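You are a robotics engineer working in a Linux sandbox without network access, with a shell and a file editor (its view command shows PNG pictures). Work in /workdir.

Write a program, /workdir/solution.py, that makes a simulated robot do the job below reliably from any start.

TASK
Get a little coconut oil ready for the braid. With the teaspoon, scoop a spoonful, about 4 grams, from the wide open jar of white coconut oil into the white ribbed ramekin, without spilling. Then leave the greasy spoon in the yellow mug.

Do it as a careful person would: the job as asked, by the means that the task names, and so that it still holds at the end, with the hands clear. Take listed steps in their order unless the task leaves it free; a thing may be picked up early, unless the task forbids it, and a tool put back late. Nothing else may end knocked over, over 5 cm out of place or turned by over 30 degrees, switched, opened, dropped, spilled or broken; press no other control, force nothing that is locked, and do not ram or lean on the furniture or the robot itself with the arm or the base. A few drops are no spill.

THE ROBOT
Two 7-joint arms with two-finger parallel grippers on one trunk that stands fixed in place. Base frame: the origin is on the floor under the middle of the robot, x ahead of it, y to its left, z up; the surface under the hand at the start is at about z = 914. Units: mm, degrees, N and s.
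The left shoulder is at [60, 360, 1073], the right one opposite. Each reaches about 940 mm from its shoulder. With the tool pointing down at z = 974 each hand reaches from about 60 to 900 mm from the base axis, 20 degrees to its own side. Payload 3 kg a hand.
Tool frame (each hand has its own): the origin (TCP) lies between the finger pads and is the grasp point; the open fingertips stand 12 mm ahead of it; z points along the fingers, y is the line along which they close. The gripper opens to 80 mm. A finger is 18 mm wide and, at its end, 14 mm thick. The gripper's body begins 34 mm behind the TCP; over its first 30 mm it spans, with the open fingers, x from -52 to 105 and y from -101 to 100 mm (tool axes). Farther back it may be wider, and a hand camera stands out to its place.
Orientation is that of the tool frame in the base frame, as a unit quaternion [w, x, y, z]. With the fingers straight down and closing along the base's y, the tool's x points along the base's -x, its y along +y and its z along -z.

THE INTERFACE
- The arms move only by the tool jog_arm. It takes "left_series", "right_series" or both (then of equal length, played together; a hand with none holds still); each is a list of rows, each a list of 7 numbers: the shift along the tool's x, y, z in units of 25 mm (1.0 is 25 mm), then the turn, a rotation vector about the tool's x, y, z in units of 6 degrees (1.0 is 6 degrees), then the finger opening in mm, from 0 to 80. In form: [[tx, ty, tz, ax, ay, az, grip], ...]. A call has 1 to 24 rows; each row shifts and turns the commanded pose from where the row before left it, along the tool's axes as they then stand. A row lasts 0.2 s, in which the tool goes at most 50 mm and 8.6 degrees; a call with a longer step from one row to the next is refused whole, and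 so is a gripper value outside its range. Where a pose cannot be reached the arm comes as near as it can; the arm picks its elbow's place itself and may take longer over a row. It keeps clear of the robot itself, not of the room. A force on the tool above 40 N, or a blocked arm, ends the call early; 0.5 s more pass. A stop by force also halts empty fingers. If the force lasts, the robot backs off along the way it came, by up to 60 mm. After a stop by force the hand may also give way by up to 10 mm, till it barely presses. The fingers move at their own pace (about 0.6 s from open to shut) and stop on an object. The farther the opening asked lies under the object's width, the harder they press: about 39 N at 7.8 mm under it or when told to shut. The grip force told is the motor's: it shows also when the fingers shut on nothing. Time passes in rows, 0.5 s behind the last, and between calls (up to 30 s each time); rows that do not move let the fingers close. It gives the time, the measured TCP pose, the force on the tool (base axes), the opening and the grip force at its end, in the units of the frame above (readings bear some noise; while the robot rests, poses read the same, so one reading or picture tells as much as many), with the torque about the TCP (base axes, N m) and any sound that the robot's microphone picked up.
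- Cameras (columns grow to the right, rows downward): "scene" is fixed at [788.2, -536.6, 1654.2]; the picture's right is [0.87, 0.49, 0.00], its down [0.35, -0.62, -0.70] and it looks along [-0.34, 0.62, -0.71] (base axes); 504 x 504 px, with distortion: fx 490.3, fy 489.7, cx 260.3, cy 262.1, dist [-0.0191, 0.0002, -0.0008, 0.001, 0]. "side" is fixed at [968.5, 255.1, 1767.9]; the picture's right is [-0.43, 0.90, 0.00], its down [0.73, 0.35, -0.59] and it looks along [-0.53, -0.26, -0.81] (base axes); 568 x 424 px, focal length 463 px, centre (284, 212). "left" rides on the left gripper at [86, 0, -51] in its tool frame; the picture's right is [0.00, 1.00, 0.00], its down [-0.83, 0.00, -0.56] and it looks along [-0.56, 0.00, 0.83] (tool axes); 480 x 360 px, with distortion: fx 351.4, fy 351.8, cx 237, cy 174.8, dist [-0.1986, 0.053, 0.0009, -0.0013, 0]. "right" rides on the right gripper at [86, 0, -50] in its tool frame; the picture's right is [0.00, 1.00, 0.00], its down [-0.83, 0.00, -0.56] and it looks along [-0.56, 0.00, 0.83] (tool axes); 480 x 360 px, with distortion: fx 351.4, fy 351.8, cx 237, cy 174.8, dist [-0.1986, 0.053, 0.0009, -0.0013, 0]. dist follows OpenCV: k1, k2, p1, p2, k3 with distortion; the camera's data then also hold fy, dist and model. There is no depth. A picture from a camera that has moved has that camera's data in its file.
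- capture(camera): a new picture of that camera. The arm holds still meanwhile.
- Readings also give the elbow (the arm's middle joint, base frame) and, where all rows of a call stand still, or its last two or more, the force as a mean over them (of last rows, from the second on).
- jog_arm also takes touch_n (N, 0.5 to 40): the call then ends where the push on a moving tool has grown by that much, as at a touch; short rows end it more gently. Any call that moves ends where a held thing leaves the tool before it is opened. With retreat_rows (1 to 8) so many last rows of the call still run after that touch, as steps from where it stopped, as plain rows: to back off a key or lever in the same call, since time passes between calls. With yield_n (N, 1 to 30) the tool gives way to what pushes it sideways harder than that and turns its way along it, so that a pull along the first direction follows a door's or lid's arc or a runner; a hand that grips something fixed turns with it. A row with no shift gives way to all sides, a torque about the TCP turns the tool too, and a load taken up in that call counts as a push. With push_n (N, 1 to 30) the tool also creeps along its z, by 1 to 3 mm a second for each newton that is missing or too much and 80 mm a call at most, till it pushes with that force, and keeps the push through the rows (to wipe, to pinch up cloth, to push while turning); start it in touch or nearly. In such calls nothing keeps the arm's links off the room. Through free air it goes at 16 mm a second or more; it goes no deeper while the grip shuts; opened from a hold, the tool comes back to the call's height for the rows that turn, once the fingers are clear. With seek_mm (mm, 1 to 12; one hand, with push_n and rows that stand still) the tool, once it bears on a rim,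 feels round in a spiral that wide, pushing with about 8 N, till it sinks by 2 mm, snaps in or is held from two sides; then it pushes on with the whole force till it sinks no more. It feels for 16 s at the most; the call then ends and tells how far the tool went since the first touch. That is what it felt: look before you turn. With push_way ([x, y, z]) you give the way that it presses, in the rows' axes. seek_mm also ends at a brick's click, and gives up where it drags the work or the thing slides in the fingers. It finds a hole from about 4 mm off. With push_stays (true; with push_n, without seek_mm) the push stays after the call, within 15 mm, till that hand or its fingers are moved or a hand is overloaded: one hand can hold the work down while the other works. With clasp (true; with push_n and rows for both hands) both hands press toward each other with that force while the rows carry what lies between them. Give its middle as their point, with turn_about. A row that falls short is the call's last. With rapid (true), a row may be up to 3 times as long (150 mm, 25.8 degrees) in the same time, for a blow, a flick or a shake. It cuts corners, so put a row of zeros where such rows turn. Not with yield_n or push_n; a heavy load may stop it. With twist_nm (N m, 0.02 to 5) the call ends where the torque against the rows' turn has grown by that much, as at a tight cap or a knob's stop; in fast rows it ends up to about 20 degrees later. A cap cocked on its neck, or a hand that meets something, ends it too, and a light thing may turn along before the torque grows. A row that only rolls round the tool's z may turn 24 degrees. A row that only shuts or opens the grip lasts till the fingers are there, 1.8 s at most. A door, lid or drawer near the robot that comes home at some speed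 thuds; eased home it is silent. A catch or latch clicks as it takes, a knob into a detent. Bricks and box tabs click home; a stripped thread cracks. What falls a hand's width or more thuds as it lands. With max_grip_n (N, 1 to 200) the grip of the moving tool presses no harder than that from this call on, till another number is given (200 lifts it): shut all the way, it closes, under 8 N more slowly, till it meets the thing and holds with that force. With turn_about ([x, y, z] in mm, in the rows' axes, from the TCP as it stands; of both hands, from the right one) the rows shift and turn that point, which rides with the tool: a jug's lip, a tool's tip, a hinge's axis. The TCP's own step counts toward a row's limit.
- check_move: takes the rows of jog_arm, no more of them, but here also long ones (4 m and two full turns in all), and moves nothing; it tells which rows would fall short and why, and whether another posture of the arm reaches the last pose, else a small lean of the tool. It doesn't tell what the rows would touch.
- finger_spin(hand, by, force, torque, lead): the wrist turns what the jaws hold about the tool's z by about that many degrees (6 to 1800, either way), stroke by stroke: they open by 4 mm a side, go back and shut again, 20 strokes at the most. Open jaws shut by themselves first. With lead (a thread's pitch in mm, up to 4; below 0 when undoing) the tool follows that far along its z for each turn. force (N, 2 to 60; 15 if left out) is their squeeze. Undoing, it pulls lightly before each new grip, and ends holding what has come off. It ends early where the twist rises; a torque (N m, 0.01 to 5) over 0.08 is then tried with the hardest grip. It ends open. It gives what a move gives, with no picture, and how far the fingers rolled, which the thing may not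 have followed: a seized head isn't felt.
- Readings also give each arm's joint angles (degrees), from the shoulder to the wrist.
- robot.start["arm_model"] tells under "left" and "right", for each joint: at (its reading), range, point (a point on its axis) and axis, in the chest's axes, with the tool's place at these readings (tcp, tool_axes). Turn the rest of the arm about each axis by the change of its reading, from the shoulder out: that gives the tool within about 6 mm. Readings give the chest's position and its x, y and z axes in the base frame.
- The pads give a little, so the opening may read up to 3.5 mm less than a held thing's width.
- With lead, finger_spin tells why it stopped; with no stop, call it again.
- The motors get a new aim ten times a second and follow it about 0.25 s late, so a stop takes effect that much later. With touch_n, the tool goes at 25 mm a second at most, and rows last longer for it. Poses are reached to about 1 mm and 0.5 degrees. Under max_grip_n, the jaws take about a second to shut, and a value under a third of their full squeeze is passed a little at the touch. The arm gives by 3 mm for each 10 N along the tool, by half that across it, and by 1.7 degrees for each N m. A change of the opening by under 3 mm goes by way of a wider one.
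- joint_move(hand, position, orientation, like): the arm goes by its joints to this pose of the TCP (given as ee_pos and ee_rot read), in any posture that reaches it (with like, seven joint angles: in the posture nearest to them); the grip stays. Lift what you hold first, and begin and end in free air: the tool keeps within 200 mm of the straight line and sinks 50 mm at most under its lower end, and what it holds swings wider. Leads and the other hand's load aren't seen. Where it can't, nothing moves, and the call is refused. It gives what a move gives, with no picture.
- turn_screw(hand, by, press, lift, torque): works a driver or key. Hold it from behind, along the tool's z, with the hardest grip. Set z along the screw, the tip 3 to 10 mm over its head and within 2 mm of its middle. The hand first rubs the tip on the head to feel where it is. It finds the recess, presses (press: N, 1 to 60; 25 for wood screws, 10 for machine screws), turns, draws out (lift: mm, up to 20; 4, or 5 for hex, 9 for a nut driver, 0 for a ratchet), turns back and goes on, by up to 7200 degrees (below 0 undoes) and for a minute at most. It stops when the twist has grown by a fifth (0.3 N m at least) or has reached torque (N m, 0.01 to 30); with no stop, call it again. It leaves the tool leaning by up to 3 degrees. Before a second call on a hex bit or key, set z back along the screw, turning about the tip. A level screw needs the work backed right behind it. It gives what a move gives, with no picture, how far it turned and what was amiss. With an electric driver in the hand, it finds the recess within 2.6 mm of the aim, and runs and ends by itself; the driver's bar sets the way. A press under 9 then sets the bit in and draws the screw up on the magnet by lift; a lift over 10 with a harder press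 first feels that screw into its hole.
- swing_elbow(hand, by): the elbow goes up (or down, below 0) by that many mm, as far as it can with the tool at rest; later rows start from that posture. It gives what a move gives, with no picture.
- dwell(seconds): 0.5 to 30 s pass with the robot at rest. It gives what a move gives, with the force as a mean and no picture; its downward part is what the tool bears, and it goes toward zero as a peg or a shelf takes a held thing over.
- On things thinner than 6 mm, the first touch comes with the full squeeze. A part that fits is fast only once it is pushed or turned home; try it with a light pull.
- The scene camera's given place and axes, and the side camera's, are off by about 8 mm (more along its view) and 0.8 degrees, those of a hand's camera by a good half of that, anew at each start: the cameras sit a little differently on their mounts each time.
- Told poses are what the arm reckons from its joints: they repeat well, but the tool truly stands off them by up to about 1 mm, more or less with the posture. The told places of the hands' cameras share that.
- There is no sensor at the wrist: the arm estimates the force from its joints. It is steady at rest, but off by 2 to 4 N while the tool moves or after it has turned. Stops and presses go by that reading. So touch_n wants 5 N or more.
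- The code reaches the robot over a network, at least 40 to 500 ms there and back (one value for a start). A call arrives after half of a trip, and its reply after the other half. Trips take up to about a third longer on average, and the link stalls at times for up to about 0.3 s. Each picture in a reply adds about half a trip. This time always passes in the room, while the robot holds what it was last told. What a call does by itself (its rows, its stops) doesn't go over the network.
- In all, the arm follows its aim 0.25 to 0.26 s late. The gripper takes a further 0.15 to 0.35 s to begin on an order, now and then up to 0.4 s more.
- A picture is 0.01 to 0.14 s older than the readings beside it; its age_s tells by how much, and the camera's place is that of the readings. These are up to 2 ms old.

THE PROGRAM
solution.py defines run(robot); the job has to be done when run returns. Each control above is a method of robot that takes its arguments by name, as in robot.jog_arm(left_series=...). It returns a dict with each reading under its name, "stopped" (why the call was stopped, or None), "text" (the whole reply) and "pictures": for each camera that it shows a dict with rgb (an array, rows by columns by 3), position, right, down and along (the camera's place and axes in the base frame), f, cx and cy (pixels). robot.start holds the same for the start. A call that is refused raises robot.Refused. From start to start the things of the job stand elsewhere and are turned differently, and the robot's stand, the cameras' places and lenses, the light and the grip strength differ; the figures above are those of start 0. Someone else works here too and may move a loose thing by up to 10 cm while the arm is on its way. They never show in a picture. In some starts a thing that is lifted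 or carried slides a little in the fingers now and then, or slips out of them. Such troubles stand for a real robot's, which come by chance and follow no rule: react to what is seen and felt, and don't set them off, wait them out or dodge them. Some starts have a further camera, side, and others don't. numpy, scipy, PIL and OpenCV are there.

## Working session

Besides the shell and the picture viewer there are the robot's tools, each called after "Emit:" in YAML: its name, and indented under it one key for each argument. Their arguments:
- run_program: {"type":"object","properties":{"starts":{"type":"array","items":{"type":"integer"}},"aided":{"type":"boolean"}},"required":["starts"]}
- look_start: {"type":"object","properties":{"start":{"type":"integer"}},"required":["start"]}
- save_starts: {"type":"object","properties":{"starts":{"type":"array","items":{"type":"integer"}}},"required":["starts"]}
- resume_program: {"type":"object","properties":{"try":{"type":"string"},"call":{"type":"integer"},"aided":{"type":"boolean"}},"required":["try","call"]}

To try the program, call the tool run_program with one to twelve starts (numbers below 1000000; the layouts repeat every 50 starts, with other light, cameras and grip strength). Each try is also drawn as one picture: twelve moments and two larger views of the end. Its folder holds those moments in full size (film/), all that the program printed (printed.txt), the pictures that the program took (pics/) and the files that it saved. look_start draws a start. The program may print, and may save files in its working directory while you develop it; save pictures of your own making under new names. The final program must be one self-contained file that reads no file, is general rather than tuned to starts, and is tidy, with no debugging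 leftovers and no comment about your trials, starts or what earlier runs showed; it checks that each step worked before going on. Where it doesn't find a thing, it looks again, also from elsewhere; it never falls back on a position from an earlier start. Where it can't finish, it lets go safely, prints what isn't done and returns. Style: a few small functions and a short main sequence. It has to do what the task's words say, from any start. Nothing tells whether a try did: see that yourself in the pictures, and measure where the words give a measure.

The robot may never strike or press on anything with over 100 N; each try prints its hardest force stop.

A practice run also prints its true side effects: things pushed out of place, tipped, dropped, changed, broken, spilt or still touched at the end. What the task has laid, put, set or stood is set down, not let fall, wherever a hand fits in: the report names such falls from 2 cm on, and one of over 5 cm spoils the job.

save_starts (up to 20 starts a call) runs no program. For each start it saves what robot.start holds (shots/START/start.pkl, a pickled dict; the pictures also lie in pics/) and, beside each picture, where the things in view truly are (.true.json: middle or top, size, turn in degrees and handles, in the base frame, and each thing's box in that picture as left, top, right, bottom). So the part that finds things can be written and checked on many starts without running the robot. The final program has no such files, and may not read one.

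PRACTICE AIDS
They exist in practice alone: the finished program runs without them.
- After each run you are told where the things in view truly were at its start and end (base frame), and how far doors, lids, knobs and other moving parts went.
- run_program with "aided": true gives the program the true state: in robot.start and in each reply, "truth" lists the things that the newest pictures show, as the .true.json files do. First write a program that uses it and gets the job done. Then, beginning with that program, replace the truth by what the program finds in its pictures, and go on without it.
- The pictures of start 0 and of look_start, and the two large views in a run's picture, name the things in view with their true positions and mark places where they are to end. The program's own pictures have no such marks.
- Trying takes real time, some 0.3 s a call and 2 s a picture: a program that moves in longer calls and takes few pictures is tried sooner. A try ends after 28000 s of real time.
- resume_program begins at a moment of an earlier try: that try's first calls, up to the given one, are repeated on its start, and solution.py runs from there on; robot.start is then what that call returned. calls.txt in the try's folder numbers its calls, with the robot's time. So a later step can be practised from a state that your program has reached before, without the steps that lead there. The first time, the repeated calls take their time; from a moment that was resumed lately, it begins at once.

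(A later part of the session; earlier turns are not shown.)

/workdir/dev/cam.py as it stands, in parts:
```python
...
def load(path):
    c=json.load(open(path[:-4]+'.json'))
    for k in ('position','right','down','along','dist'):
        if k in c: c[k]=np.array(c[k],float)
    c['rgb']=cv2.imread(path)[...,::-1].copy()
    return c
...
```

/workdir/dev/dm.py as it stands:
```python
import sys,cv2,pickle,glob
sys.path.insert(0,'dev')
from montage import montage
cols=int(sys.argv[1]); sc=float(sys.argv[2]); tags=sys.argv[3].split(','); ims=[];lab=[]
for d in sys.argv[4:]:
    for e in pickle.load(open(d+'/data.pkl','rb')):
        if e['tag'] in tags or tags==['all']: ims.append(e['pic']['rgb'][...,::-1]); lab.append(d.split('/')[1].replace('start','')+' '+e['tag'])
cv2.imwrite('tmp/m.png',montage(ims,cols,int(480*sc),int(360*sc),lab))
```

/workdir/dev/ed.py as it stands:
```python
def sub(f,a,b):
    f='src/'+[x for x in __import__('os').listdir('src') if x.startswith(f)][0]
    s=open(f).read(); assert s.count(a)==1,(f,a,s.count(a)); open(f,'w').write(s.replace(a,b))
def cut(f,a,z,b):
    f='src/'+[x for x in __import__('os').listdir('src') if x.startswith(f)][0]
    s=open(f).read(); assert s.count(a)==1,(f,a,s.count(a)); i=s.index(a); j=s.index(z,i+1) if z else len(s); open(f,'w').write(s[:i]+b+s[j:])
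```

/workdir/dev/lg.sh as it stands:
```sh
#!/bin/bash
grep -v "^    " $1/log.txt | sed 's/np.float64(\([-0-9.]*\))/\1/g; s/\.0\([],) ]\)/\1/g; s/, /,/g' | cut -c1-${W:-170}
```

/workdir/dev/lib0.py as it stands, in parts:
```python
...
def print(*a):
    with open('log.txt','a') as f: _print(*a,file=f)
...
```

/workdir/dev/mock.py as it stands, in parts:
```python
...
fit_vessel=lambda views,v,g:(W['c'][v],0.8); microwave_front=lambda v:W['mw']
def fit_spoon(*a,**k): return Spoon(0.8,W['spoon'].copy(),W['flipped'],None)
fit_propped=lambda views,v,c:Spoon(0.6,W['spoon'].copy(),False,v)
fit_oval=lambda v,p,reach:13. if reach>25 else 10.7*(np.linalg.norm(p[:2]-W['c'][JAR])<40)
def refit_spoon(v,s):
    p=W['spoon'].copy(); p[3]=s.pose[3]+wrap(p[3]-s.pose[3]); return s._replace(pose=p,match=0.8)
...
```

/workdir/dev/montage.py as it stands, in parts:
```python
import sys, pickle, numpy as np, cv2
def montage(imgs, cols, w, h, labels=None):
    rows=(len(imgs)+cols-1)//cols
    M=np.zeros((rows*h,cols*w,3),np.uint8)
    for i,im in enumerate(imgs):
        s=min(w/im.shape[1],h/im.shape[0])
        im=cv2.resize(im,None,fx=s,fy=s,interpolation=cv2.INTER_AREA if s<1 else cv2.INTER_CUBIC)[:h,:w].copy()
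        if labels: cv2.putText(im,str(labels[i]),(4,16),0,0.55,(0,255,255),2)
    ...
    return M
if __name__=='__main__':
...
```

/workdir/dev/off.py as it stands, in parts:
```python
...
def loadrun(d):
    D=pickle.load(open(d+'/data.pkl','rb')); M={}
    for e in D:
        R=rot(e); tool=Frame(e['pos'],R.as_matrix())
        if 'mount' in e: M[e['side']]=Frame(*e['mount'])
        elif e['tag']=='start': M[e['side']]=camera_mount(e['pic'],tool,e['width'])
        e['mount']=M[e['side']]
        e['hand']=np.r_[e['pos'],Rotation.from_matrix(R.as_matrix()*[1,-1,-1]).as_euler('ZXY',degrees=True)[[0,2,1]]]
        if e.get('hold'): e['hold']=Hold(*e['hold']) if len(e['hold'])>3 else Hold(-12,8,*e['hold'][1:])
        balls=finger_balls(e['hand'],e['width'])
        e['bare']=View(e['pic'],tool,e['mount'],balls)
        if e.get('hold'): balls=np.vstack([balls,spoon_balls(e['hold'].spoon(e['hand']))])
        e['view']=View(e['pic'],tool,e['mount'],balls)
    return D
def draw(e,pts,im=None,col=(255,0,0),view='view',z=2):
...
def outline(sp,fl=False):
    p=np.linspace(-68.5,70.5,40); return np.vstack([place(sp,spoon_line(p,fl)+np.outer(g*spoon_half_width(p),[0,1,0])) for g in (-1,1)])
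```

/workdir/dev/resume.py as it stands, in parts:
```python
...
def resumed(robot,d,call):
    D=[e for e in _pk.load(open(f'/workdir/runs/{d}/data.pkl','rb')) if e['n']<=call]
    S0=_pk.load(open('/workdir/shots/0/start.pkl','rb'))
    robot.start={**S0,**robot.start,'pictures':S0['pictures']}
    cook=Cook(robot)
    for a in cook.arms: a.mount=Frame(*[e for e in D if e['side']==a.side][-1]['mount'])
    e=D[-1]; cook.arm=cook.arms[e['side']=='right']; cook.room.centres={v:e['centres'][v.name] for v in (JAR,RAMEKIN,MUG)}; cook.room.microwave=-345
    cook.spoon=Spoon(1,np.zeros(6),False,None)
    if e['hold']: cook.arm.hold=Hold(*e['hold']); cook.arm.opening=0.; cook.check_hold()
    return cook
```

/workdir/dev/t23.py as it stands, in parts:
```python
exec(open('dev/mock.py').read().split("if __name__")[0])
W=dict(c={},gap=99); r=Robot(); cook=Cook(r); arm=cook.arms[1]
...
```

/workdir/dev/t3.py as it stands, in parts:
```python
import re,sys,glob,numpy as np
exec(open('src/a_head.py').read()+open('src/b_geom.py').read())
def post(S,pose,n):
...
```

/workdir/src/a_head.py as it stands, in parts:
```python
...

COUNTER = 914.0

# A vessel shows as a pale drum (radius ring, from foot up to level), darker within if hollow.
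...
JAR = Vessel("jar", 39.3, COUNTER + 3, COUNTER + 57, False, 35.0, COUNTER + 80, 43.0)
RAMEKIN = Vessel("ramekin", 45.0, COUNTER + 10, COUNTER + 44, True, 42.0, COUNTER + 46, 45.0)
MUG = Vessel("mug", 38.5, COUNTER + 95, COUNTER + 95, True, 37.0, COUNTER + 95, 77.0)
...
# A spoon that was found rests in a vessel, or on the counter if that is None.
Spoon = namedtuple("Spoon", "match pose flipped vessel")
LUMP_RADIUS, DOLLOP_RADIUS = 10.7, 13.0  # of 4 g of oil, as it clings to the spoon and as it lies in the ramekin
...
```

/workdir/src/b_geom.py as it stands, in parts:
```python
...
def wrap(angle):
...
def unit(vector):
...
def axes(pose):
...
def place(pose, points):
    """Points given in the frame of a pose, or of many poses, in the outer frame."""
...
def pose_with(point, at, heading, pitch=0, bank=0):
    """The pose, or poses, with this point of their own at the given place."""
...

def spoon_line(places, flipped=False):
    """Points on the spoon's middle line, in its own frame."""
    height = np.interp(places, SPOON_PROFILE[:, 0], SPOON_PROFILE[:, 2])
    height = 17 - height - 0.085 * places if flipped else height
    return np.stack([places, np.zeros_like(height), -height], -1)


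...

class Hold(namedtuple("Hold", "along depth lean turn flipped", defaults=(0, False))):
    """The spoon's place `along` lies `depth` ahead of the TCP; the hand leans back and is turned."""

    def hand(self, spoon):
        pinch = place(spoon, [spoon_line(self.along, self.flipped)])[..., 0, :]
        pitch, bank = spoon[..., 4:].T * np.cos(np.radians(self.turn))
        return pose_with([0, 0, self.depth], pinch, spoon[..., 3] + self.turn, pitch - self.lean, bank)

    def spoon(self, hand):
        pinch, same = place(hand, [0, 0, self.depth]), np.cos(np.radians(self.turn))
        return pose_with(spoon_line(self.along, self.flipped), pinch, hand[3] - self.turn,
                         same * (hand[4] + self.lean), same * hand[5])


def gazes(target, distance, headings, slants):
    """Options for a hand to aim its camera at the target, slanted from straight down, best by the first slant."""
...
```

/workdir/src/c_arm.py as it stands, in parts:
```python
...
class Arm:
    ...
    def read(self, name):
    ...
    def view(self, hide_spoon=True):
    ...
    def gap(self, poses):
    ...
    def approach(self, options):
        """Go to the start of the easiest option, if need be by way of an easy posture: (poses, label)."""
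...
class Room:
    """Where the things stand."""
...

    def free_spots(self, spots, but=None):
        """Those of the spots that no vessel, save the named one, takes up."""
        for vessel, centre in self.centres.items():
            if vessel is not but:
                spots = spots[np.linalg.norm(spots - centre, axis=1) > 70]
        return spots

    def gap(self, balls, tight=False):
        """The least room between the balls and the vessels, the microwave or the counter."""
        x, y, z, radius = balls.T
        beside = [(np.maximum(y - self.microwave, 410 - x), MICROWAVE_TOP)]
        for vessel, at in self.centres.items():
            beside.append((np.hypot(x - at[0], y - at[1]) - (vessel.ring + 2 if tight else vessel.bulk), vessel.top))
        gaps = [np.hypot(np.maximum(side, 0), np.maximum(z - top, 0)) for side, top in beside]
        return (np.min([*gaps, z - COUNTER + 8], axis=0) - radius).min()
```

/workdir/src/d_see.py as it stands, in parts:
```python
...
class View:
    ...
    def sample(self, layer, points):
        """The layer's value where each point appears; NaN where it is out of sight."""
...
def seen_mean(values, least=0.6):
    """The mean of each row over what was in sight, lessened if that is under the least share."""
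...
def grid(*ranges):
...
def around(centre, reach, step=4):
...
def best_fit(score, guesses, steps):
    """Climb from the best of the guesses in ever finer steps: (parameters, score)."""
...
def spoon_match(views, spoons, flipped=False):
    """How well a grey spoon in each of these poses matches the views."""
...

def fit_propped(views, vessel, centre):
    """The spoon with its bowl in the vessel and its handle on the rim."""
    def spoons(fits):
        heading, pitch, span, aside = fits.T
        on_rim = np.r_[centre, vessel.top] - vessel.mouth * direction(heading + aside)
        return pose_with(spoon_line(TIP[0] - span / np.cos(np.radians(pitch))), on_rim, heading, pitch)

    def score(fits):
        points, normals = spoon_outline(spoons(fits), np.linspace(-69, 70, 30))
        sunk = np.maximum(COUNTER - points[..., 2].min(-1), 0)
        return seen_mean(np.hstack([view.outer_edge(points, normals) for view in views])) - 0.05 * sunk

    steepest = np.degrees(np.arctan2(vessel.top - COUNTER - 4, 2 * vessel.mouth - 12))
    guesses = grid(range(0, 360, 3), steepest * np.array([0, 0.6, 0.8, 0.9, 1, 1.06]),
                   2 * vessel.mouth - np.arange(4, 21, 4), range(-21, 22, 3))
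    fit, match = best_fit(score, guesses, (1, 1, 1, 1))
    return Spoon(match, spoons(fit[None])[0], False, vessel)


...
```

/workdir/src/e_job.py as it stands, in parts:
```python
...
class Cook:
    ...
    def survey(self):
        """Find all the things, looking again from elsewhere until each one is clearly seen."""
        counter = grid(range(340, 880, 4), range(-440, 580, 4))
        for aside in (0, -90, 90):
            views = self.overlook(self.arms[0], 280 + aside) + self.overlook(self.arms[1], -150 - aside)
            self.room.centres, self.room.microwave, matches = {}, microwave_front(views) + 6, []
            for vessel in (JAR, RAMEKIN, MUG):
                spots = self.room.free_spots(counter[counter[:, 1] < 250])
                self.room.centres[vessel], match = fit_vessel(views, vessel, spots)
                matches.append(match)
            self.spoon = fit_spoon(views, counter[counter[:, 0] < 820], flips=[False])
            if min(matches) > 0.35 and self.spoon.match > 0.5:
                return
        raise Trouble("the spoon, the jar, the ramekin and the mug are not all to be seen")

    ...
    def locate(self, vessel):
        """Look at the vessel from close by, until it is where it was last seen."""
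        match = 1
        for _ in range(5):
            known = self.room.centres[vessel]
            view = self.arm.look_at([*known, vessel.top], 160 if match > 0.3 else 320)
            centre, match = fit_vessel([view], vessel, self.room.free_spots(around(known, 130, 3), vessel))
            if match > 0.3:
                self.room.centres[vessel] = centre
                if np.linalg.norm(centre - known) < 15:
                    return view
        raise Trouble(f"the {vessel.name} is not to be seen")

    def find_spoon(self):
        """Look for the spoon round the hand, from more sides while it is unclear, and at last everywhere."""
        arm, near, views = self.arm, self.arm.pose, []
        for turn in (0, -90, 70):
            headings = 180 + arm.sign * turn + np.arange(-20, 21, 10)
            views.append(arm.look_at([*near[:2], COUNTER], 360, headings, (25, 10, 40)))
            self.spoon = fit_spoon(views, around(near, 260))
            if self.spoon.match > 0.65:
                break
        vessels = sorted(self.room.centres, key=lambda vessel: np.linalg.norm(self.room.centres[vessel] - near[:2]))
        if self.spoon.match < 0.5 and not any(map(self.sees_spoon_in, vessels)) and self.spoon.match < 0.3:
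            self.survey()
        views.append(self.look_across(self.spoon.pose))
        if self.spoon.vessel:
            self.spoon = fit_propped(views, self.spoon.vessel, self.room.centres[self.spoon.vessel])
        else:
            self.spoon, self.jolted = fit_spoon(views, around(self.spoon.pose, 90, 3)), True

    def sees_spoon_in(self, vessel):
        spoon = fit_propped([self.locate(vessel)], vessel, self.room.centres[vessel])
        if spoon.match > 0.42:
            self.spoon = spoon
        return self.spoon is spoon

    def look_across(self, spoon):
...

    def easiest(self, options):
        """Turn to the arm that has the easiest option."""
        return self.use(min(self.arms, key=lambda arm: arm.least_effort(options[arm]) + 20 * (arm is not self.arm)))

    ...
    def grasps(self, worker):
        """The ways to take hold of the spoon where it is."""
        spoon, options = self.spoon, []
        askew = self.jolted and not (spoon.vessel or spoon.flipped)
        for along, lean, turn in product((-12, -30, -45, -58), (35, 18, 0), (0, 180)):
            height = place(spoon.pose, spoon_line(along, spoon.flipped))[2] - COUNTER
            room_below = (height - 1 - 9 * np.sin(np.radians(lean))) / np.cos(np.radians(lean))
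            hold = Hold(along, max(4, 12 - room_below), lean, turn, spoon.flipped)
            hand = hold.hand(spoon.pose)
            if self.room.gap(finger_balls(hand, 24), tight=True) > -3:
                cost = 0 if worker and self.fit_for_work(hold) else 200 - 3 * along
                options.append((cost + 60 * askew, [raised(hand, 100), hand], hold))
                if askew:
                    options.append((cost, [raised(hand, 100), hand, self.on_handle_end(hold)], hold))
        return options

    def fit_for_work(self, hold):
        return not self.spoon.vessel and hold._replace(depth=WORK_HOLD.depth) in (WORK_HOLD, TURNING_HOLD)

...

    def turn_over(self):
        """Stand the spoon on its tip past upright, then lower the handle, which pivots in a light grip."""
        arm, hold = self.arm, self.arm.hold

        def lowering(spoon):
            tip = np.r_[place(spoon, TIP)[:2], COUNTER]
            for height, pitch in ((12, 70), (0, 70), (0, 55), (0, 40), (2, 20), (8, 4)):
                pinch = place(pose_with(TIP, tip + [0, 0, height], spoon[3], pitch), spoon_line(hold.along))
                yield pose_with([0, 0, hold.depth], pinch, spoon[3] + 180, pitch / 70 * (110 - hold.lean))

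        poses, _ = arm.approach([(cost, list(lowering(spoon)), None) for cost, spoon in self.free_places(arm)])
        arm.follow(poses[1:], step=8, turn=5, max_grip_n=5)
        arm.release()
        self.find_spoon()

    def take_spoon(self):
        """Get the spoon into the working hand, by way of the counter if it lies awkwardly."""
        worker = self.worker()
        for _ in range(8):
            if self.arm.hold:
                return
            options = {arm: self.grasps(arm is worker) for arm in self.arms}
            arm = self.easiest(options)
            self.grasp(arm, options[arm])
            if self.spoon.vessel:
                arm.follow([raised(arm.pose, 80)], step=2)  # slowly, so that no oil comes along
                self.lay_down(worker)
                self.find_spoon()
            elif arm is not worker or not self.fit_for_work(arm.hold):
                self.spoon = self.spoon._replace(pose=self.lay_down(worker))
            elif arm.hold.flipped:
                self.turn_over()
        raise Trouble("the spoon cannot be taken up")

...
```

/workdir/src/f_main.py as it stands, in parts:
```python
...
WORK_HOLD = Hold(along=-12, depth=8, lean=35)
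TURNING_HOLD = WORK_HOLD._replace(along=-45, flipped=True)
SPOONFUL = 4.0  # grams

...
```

```bash
cd /workdir; for d in runs/029*; do echo == $d; W=150 dev/lg.sh $d | sed -n '/^> scoop/,$p' | grep -E "lump|STOP|END|propped|vessel|chose|MOVED|hold \(" | sed -E 's/ mid .*//'; done; python dev/dm.py 6 0.6 weigh_served,stow_spoon,locate_ramekin runs/029*
```

```text
== runs/029_start11
== runs/029_start13
 vessel jar [477.7,-172.5] match 0.64 err [0.7,-1.5]
 hold (-12.94,7.86,34.62) match 0.68
 chose right (330,0) effort 0.23
 hold (-12.75,7.86,36.31) match 0.75
 lump 9.78 ([1.8,1.1,11.2,8.6],0.68)
 vessel ramekin [659.8,4.5] match 0.98 err [0.8,-1.5]
 hold (-12.22,7.86,33.94) match 0.74
 chose right (320,0) effort 0.0
 hold (-12,7.86,28.75) match 0.76
 lump 0 ([-2,4.2,8.2,10.2],0.32)
 lump 13.77 ([2,2.9,14.2,13.4],0.59)
 vessel mug [632.3,-163] match 0.59 err [-0.5,-0.1]
 hold (-12.18,7.86,28.94) match 0.74
 chose right (310,0) effort 74.03
 vessel mug [633.5,-164.5] match 0.79 err [0.7,-1.6]
 propped (0.65,[622.4,-151.5,971,307.8,57.5,0],False,'mug')
 vessel ramekin [659.3,4.5] match 1.02 err [0.3,-1.5]
END 179.2 true [624,-153,980] yaw -52 tilt 59
== runs/029_start14
 vessel jar [488,-49.2] match 0.53 err [2,-1.2]
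 hold (-12.53,7.86,33.06) match 0.7
 chose right (300,0) effort 0.0
 hold (-12.68,7.86,36.5) match 0.7
 lump 10.31 ([2.1,0.6,11.6,9.2],0.69)
 vessel ramekin [668.3,-11.5] match 1 err [0.3,-1.5]
 hold (-12.04,7.86,34.62) match 0.7
 chose right (310,0) effort 40.91
 hold (-8.85,7.86,31.37) match 0.72
 lump 0 ([-2.5,4.2,7.7,9.5],0.26)
 lump 12.32 ([-1.3,-0.2,12.1,12.5],0.55)
 vessel mug [630.3,-139.2] match 0.75 err [-1.3,-0.1]
 hold (-1.2,7.86,34.93) match 0.68
 chose right (310,0) effort 47.19
 vessel mug [631.5,-141] match 0.83 err [1,-1.9]
 propped (0.65,[616.6,-124.6,981.7,309.5,51.4,0],False,'mug')
 vessel ramekin [668.8,-11.5] match 1.01 err [0.8,-1.5]
END 134.1 true [622,-130,980] yaw -51 tilt 59
== runs/029_start15
 vessel jar [639,-57.8] match 0.74 err [-1,2.2]
 hold (-12.98,7.86,34.19) match 0.78
 chose right (150,0) effort 0.0
 hold (-13.12,7.86,35.31) match 0.51
 lump 9.65 ([2.2,0.4,10.4,9],0.69)
 vessel jar [638.5,-58.3] match 0.72 err [-1.5,1.7]
 hold (-13.05,7.86,33.99) match 0.69
 chose right (150,0) effort 0.0
 hold (-13.08,7.86,35.18) match 0.52
 lump 10.02 ([2.5,0.5,10.9,9.2],0.67)
 vessel ramekin [658.2,-214] match 1.04 err [-1.8,1]
 hold (-13.38,7.86,33.86) match 0.64
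 chose right (320,0) effort 16.06
 hold (-12.44,7.86,27.86) match 0.74
 lump 0 ([1.8,3.1,11.8,10.2],0.31)
 lump 13.41 ([0.4,3.4,13.3,13.5],0.4)
 vessel mug [515.3,-178.2] match 0.89 err [0.9,-2.7]
 hold (-12.44,7.86,27.42) match 0.78
 chose right (310,0) effort 73.48
 vessel mug [514.8,-178.5] match 0.84 err [0.4,-3]
 propped (0.63,[503.8,-165.3,973.4,309.6,55.4,0],False,'mug')
 vessel ramekin [660.2,-216] match 0.91 err [0.2,-1]
END 150.8 true [506,-167,980] yaw -50 tilt 59
```

View /workdir/tmp/m.png

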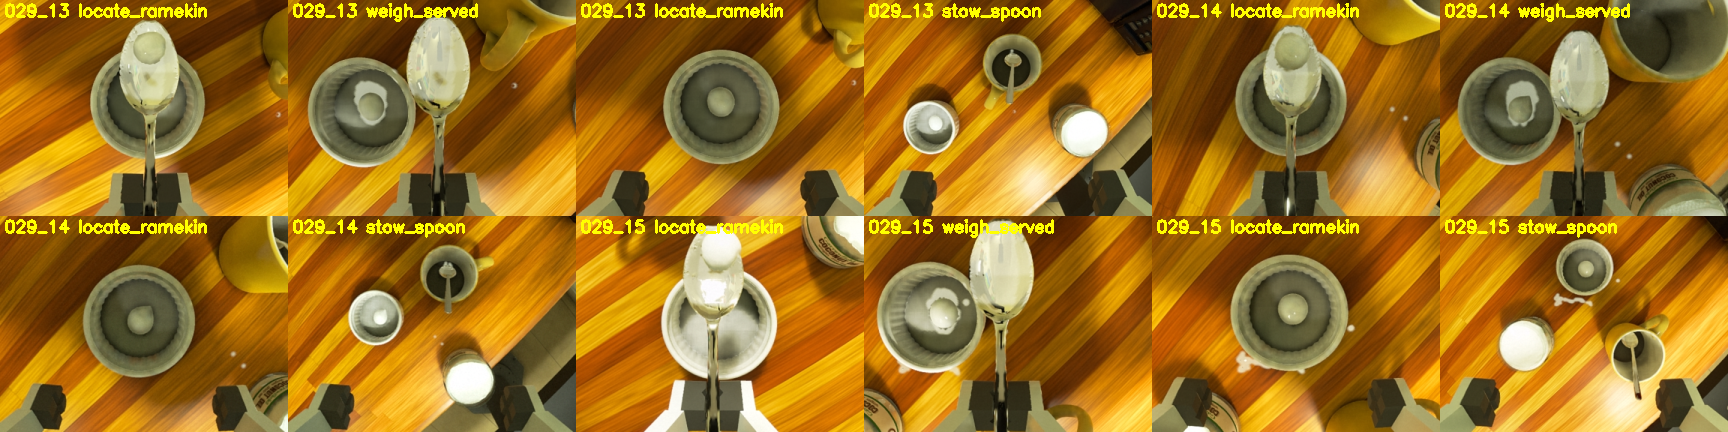

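```bash
cd /workdir && sed -n '/^> grasp/,$p' runs/029_start11/log.txt | cut -c1-210; grep "^    " runs/029_start15/log.txt | tail -18 | head -9; python dev/dm.py 3 1.2 weigh_served,stow_spoon runs/029*
```

```text
> grasp right [24] call 20
 chose right (-12, 7.86, 35, 0, False) effort 121.43
    22 r 44.9 15 [672, 176, 1030] [114, -35] w 60.1 F [2, 2, -2] q [26, 56, 18, 46, 21, 73, 96]
 refit 0.92 [665.4, 193.2, 914.0, 113.0, 0.0, 0.0] true [665.0, 192.0, 921.0] yaw 114.0 tilt 0
    24 r 46.5 4 [672, 177, 950] [113, -35] w 24.2 F [0, 0, -2] q [26, 58, 17, 54, 22, 64, 92]
 refit -0.28 [648.3, 181.0, 914.0, 119.4, 0.0, 0.0] true [732.0, 147.0, 921.0] yaw 108.0 tilt 7
    26 r 47.9 1 [672, 177, 950] [113, -35] w 14.8 F [2, 0, -3] q [26, 58, 17, 54, 22, 64, 92]
    27 r 49.7 6 [678, 164, 1020] [113, -35] w 14.8 F [2, 2, 0] q [25, 54, 17, 50, 22, 70, 95]
> find_spoon call 27
    29 r 52.5 10 [537, 163, 1148] [180, 6] w 80.0 F [0, -1, 1] q [38, 27, 15, 71, -12, 79, 53]
 spoon (0.62, [922.8, 208.5, 914.0, 183.3, 0.0, 0.0], False, None) mid [922.8, 208.5, 921.0] true [744.0, 140.0, 921.0] yaw 107.0 tilt 18
    32 r 56.6 9 [629, 31, 1150] [-110, 6] w 80.0 F [0, 3, 4] q [16, 23, 22, 79, -5, 74, -32]
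 spoon (0.5, [839.1, -84.1, 914.0, 326.3, 0.0, 0.0], False, None) mid [839.1, -84.1, 921.0] true [744.0, 140.0, 921.0] yaw 107.0 tilt 18
 chose right None effort False
    34 r 61.9 10 [540, -119, 1080] [180, -10] w 80.0 F [3, 2, 1] q [13, 3, 13, 112, 4, 74, 24]
 chose right None effort False
    35 r 62.7 1 [540, -120, 1079] [-180, -10] w 80.0 F [1, 1, 0] q [12, 3, 13, 112, 4, 74, 24]
> let_go call 35
    36 r 66.2 14 [330, -398, 1302] [180, 0] w 80.0 F [3, 2, 1] q [1, -47, -5, 125, -4, 102, -3]
END 66.2 true [744.0, 140.0, 921.0] yaw 107.0 tilt 18
    40 r 78.2 3 [665, -83, 1068] [135, -29] w 6.2 F [-1, 1, -1] q [2, 32, 21, 77, 16, 86, 63]
    44 r 82.3 7 [691, -89, 1082] [150, 16] w 6.2 F [-3, 0, -2] q [14, 20, 14, 94, -21, 60, 67]
    45 r 87.1 20 [664, -73, 1012] [150, 17] w 6.2 F [-2, -2, 0] q [16, 20, 14, 104, -25, 50, 73]
    46 r 91.7 19 [691, -88, 1041] [150, -19] w 6.2 F [-2, 0, -1] q [5, 37, 20, 71, 3, 86, 52]
    50 r 99.2 5 [685, -233, 1035] [150, -29] w 6.2 F [-1, -1, 0] q [-7, 35, 18, 74, 8, 95, 40]
    54 r 107.0 24 [615, -177, 1017] [-40, -14] w 6.2 F [-2, 0, 3] q [-16, 8, 38, 120, -23, 48, -104]
    55 r 112.0 21 [629, -190, 998] [-40, 30] w 6.2 F [-2, 1, 3] q [-28, 31, 45, 97, 4, 78, -125]
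    56 r 116.8 20 [616, -178, 1015] [-40, -14] w 6.2 F [-3, 1, 3] q [-20, 9, 42, 120, -25, 49, -104]
    59 r 120.2 4 [592, -234, 1036] [-45, -29] w 6.2 F [-2, -1, 5] q [-22, -3, 40, 131, -36, 44, -91]
```

View /workdir/tmp/m.png

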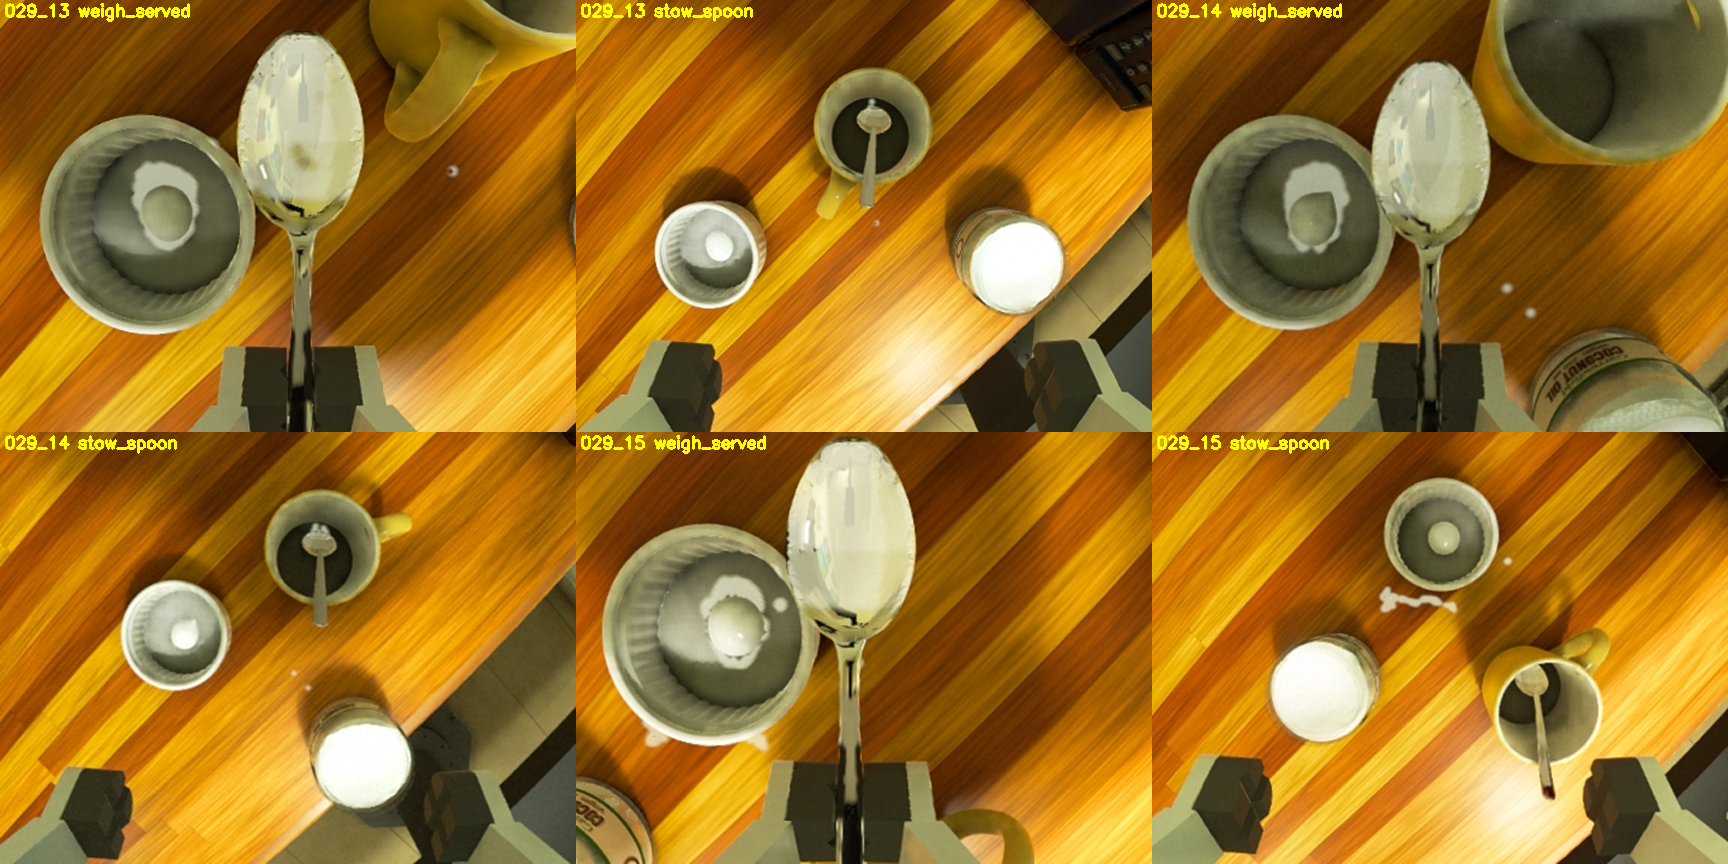

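```bash
cd /workdir && cat > dev/t27.py <<'E'
exec(open('dev/off.py').read())
ims=[];lab=[]
for e in loadrun('runs/029_start11'):
    if e['tag']=='find_spoon':
        t=e['truth']['teaspoon']; sp=np.r_[t['centre'][:2],914,t['yaw'],0,0]
        print(refit_spoon(e['view'],Spoon(0,sp,False,None)), e['view'].sample(e['view'].thin,place(sp,spoon_line(np.arange(-60,20,8.))))*100)
        ims.append(draw(e,outline(sp)[::6])); lab.append('')
cv2.imwrite('tmp/m.png',montage(ims,2,880,660,lab))
E
python dev/t27.py
```

```text
Spoon(match=np.float64(0.533150526193472), pose=array([735.9, 138.6, 914. , 103.2,   0. ,   0. ]), flipped=False, vessel=None) [2.3 0.1 0.7 1.1 1.5 0.3 0.7 1.  0.7 0.6]
Spoon(match=np.float64(0.7490090590256911), pose=array([741.5, 134.4, 914. , 104.8,   0. ,   0. ]), flipped=False, vessel=None) [ 6.3  4.5  6.2 12.1 13.9 15.7 20.5 21.4 24.9 25.8]
```

View /workdir/tmp/m.png

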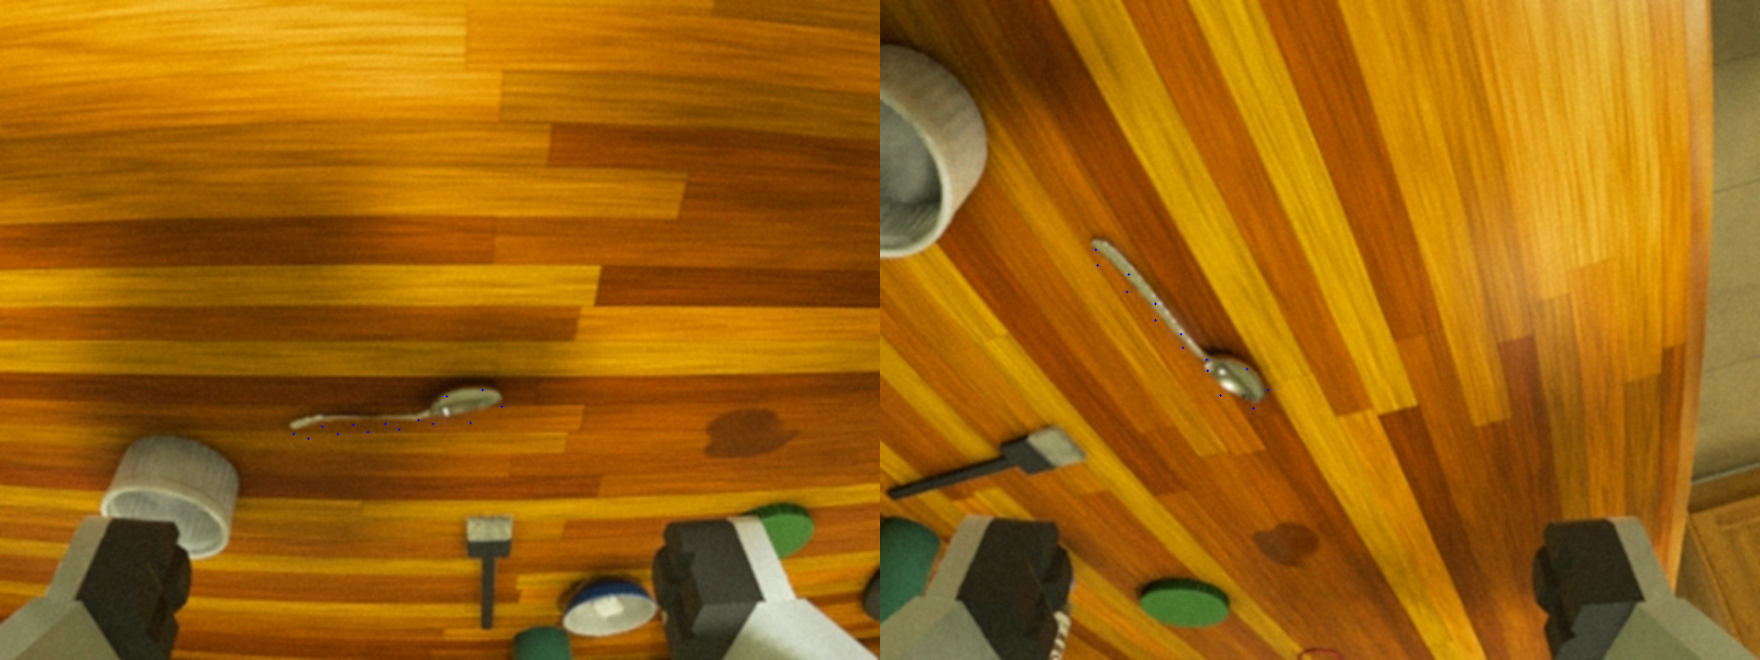

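```bash
cd /workdir && cat > dev/t28.py <<'E'
exec(open('dev/off.py').read())
out=[]
for d in sorted(glob.glob('runs/02*')):
    if not os.path.exists(d+'/data.pkl') or d[5:8] in('026','027','028'): continue
    D=pickle.load(open(d+'/data.pkl','rb')); row=[]
    for e in D:
        t=e['truth'].get('teaspoon')
        if t and not e.get('hold') and e['tag'] in('find_spoon',): row.append(f"{e.get('n')}:{t['tilt']}")
    br=[e['truth']['oil brush'] for e in D if 'oil brush' in e['truth']]
    print(d[5:],' '.join(row),'| brush',br and (br[-1]['centre'],br[-1]['yaw']))
E
python dev/t28.py
```

```text
020_start0 27:0 30:0 33:0 72:0 75:0 78:0 | brush ([920.0, 165.0, 918.0], -177.0)
020_start1  | brush ([870.0, 165.0, 918.0], -177.0)
020_start10  | brush ([920.0, 165.0, 918.0], -177.0)
020_start3 43:13 46:13 49:13 | brush ([970.0, 165.0, 918.0], -177.0)
020_start4  | brush ([870.0, 215.0, 918.0], -177.0)
020_start7 80:5 83:5 86:5 136:0 139:0 142:0 | brush ([920.0, 215.0, 918.0], -177.0)
021_start0 28:13 31:13 34:13 37:13 | brush ([920.0, 165.0, 918.0], -177.0)
021_start10 27:5 30:5 33:5 36:5 62:5 65:5 68:5 71:5 | brush ([920.0, 165.0, 918.0], -177.0)
021_start12  | brush ([920.0, 165.0, 918.0], -177.0)
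021_start3 28:13 31:13 34:13 37:13 | brush ([970.0, 165.0, 918.0], -177.0)
021_start7 27:0 30:0 33:0 36:0 51:18 54:18 57:18 60:18 | brush ([920.0, 215.0, 918.0], -177.0)
021_start8 33:13 36:13 39:13 49:18 52:18 55:18 76:0 79:0 82:0 86:0 | brush ([970.0, 115.0, 918.0], -177.0)
022_start12  | brush ([920.0, 165.0, 918.0], -177.0)
022_start5 30:0 33:0 | brush ([920.0, 165.0, 918.0], -177.0)
022_start7  | brush ([920.0, 215.0, 918.0], -177.0)
022_start8 31:0 34:0 | brush ([970.0, 115.0, 918.0], -177.0)
023_start2 48:13 51:13 | brush ([920.0, 215.0, 918.0], -177.0)
023_start4 51:5 54:5 | brush ([870.0, 215.0, 918.0], -177.0)
023_start9  | brush ([920.0, 165.0, 918.0], -177.0)
024_start59  | brush ([920.0, 165.0, 918.0], -177.0)
025_start11  | brush ([970.0, 215.0, 918.0], -177.0)
025_start12  | brush ([920.0, 165.0, 918.0], -177.0)
025_start13  | brush ([920.0, 215.0, 918.0], -177.0)
029_start11 30:18 33:18 | brush ([970.0, 215.0, 918.0], -177.0)
029_start13 31:18 34:18 | brush ([920.0, 215.0, 918.0], -177.0)
029_start14  | brush ([970.0, 165.0, 918.0], -177.0)
029_start15  | brush ([870.0, 115.0, 918.0], -177.0)
```

```bash
cd /workdir && cp -r src tmp/src_with_flip && python - <<'E'
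exec(open('dev/ed.py').read())
sub('a','"match pose flipped vessel"','"match pose vessel"')
sub('a','COUNTER = 914.0\n','COUNTER, FAR_REACH = 914.0, 835.0\n')
sub('b','def spoon_line(places, flipped=False):','def spoon_line(places):')
sub('b','    height = 17 - height - 0.085 * places if flipped else height\n','')
sub('b','"along depth lean turn flipped", defaults=(0, False)','"along depth lean turn", defaults=[0]')
s=open('src/b_geom.py').read().replace('self.along, self.flipped','self.along'); open('src/b_geom.py','w').write(s)
cut('d','def fit_spoon(','def fit_propped(','''def fit_spoon(views, spots):
    """The spoon that lies on the counter, within reach, with its handle over one of the spots."""
    spots = np.insert(spots[spots[:, 0] < FAR_REACH], 2, COUNTER + 8, 1)
    thin = seen_mean(np.stack([view.sample(view.thin, spots) for view in views], -1), 0.5)
    index, heading = grid(np.argsort(-thin)[:300], range(0, 360, 4)).T
    guesses = pose_with([-20, 0, -8], spots[index.astype(int)], heading)
    pose, match = best_fit(lambda spoons: spoon_match(views, spoons), guesses, (2, 2, 0, 2, 0, 0))
    return Spoon(match, pose, None)


''')
s=open('src/d_see.py').read().replace(', flipped=False','').replace(', spoon.flipped','').replace(', flipped',''); open('src/d_see.py','w').write(s)
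sub('e','fit_spoon(views, counter[counter[:, 0] < 820], flips=[False])','fit_spoon(views, self.room.free_spots(counter, 50))')
sub('e','free_spots(counter[counter[:, 1] < 250])','free_spots(counter[counter[:, 1] < 250], 70)')
sub('e','around(known, 130, 3), vessel)','around(known, 130, 3), 70, vessel)')
cut('c','    def free_spots(','    def gap(self, balls','''    def free_spots(self, spots, distance, but=None):
        """Those of the spots that keep the distance from the middle of each vessel but the named one."""
        for vessel, centre in self.centres.items():
            if vessel is not but:
                spots = spots[np.linalg.norm(spots - centre, axis=1) > distance]
        return spots

''')
cut('e','    def find_spoon(','    def easiest(','''    def find_spoon(self):
        """Look for the spoon round the hand from several sides, then in the vessels, and at last everywhere."""
        near, self.jolted = self.arm.pose[:2], True
        vessels = sorted(self.room.centres, key=lambda vessel: np.linalg.norm(self.room.centres[vessel] - near))
        if not any(self.sees_spoon_near(near, heading) for heading in (180, 260, 100)):
            if not any(map(self.sees_spoon_in, vessels)):
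                self.survey()

    def sees_spoon_near(self, near, heading):
        """Whether a look from afar, and then one from close by, shows the spoon on the counter."""
        with suppress(Trouble):
            for distance, reach, spread in ((360, 260, 45), (220, 90, 180)):
                options = gazes([*near, COUNTER], distance, range(heading - spread, heading + spread, 15), (10, 25, 40))
                self.easiest({arm: options for arm in self.arms}).approach(options)
                self.spoon = fit_spoon([self.arm.view()], self.room.free_spots(around(near, reach, 3), 50))
                near = self.spoon.pose[:2]
            return self.spoon.match > 0.6
        return False

    def sees_spoon_in(self, vessel):
        self.spoon = fit_propped([self.locate(vessel)], vessel, self.room.centres[vessel])
        return self.spoon.match > 0.42

''')
cut('e','    def turn_over(','    def take_spoon(','')
sub('e','''            elif arm.hold.flipped:
                self.turn_over()
''','')
s=open('src/e_job.py').read().replace('not (spoon.vessel or spoon.flipped)','not spoon.vessel').replace(', spoon.flipped','').replace('in (WORK_HOLD, TURNING_HOLD)','== WORK_HOLD'); open('src/e_job.py','w').write(s)
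sub('f','TURNING_HOLD = WORK_HOLD._replace(along=-45, flipped=True)\n','')
s=open('dev/off.py').read().replace("Hold(*e['hold']) if","Hold(*e['hold'][:4]) if").replace('spoon_line(p,fl)','spoon_line(p)'); open('dev/off.py','w').write(s)
s=open('dev/mock.py').read().replace("W['flipped'],None)","None)").replace("False,v)","v)"); open('dev/mock.py','w').write(s)
s=open('dev/resume.py').read().replace("False,None)","None)").replace("*e['hold'])","*e['hold'][:4])"); open('dev/resume.py','w').write(s)
E
grep -n flip src/*; cat > dev/t28.py <<'E'
exec(open('dev/off.py').read())
for d in sys.argv[1:]:
    row=[]
    if not os.path.exists(d+'/data.pkl'): continue
    for e in loadrun(d):
        t=e['truth'].get('teaspoon')
        if t and not e.get('hold') and e['tag'] in('find_spoon','sees_spoon_near'):
            room=Room(); room.centres={v:e['centres'][v.name] if 'centres' in e else centre(e,v) for v in (JAR,RAMEKIN,MUG)}
            v=e['view']; ax=v.axes[:,2]; near=(v.origin+ax*(COUNTER-v.origin[2])/ax[2])
            s=fit_spoon([v],room.free_spots(around(near,260,3),50)); err=np.linalg.norm(s.pose[:2]-t['centre'][:2]); dy=wrap(s.pose[3]-t['yaw'])
            sl=np.degrees(np.arccos(unit(v.origin-t['centre'])[2]))
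            row.append(f"{e.get('n')}:t{t['tilt']},s{sl:.0f} {s.match:.2f}"+(f' e{err:.0f}' if err<12 and abs(dy)<10 else f' BAD{s.pose[:2].round()}'))
    if row: print(d[5:],' | '.join(row),flush=True)
E
(python dev/t28.py runs/020* runs/022* runs/023* runs/029* > tmp/a.txt &  python dev/t28.py runs/021* > tmp/b.txt; wait; cat tmp/a.txt tmp/b.txt)
```

```text
020_start0 27:t0,s26 0.88 e3 | 30:t0,s20 0.89 e2 | 33:t0,s27 0.87 e4 | 72:t0,s16 0.80 e3 | 75:t0,s20 0.77 e3 | 78:t0,s2 0.74 e2
020_start3 43:t13,s6 0.89 e2 | 46:t13,s5 0.89 e2 | 49:t13,s6 0.85 e2
020_start7 80:t5,s35 0.87 e1 | 83:t5,s33 0.83 e1 | 86:t5,s7 0.90 e1 | 136:t0,s35 0.88 e2 | 139:t0,s34 0.83 e1 | 142:t0,s7 0.89 e1
022_start5 30:t0,s18 0.91 e2 | 33:t0,s42 0.93 e2
022_start8 31:t0,s19 0.87 e1 | 34:t0,s42 0.89 e3
023_start2 48:t13,s29 0.83 e4 | 51:t13,s42 0.60 e3
023_start4 51:t5,s29 0.86 e1 | 54:t5,s41 0.91 e0
029_start11 30:t18,s48 0.53 e8 | 33:t18,s42 0.75 e6
029_start13 31:t18,s29 0.86 e3 | 34:t18,s42 0.80 e3
021_start0 28:t13,s24 0.82 e3 | 31:t13,s18 0.85 e1 | 34:t13,s25 0.82 e3 | 37:t13,s42 0.35 e2
021_start10 27:t5,s35 0.91 e0 | 30:t5,s42 0.75 e2 | 33:t5,s10 0.85 e3 | 36:t5,s41 0.80 e2 | 62:t5,s31 0.93 e1 | 65:t5,s33 0.83 e2 | 68:t5,s3 0.84 e2 | 71:t5,s41 0.87 e1
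021_start3 28:t13,s18 0.84 e2 | 31:t13,s13 0.88 e2 | 34:t13,s20 0.83 e2 | 37:t13,s41 0.59 e0
021_start7 27:t0,s20 0.75 e1 | 30:t0,s26 0.79 e2 | 33:t0,s6 0.79 e0 | 36:t0,s43 0.73 e1 | 51:t18,s23 0.80 e1 | 54:t18,s32 0.74 e1 | 57:t18,s13 0.74 e2 | 60:t18,s43 0.62 e4
021_start8 33:t13,s22 0.81 e5 | 36:t13,s16 0.87 e4 | 39:t13,s24 0.79 e7 | 49:t18,s10 0.87 e5 | 52:t18,s8 0.92 e5 | 55:t18,s9 0.88 e5 | 76:t0,s3 0.79 e5 | 79:t0,s6 0.86 e4 | 82:t0,s4 0.78 e6 | 86:t0,s62 0.55 BAD[692. -36.]
```

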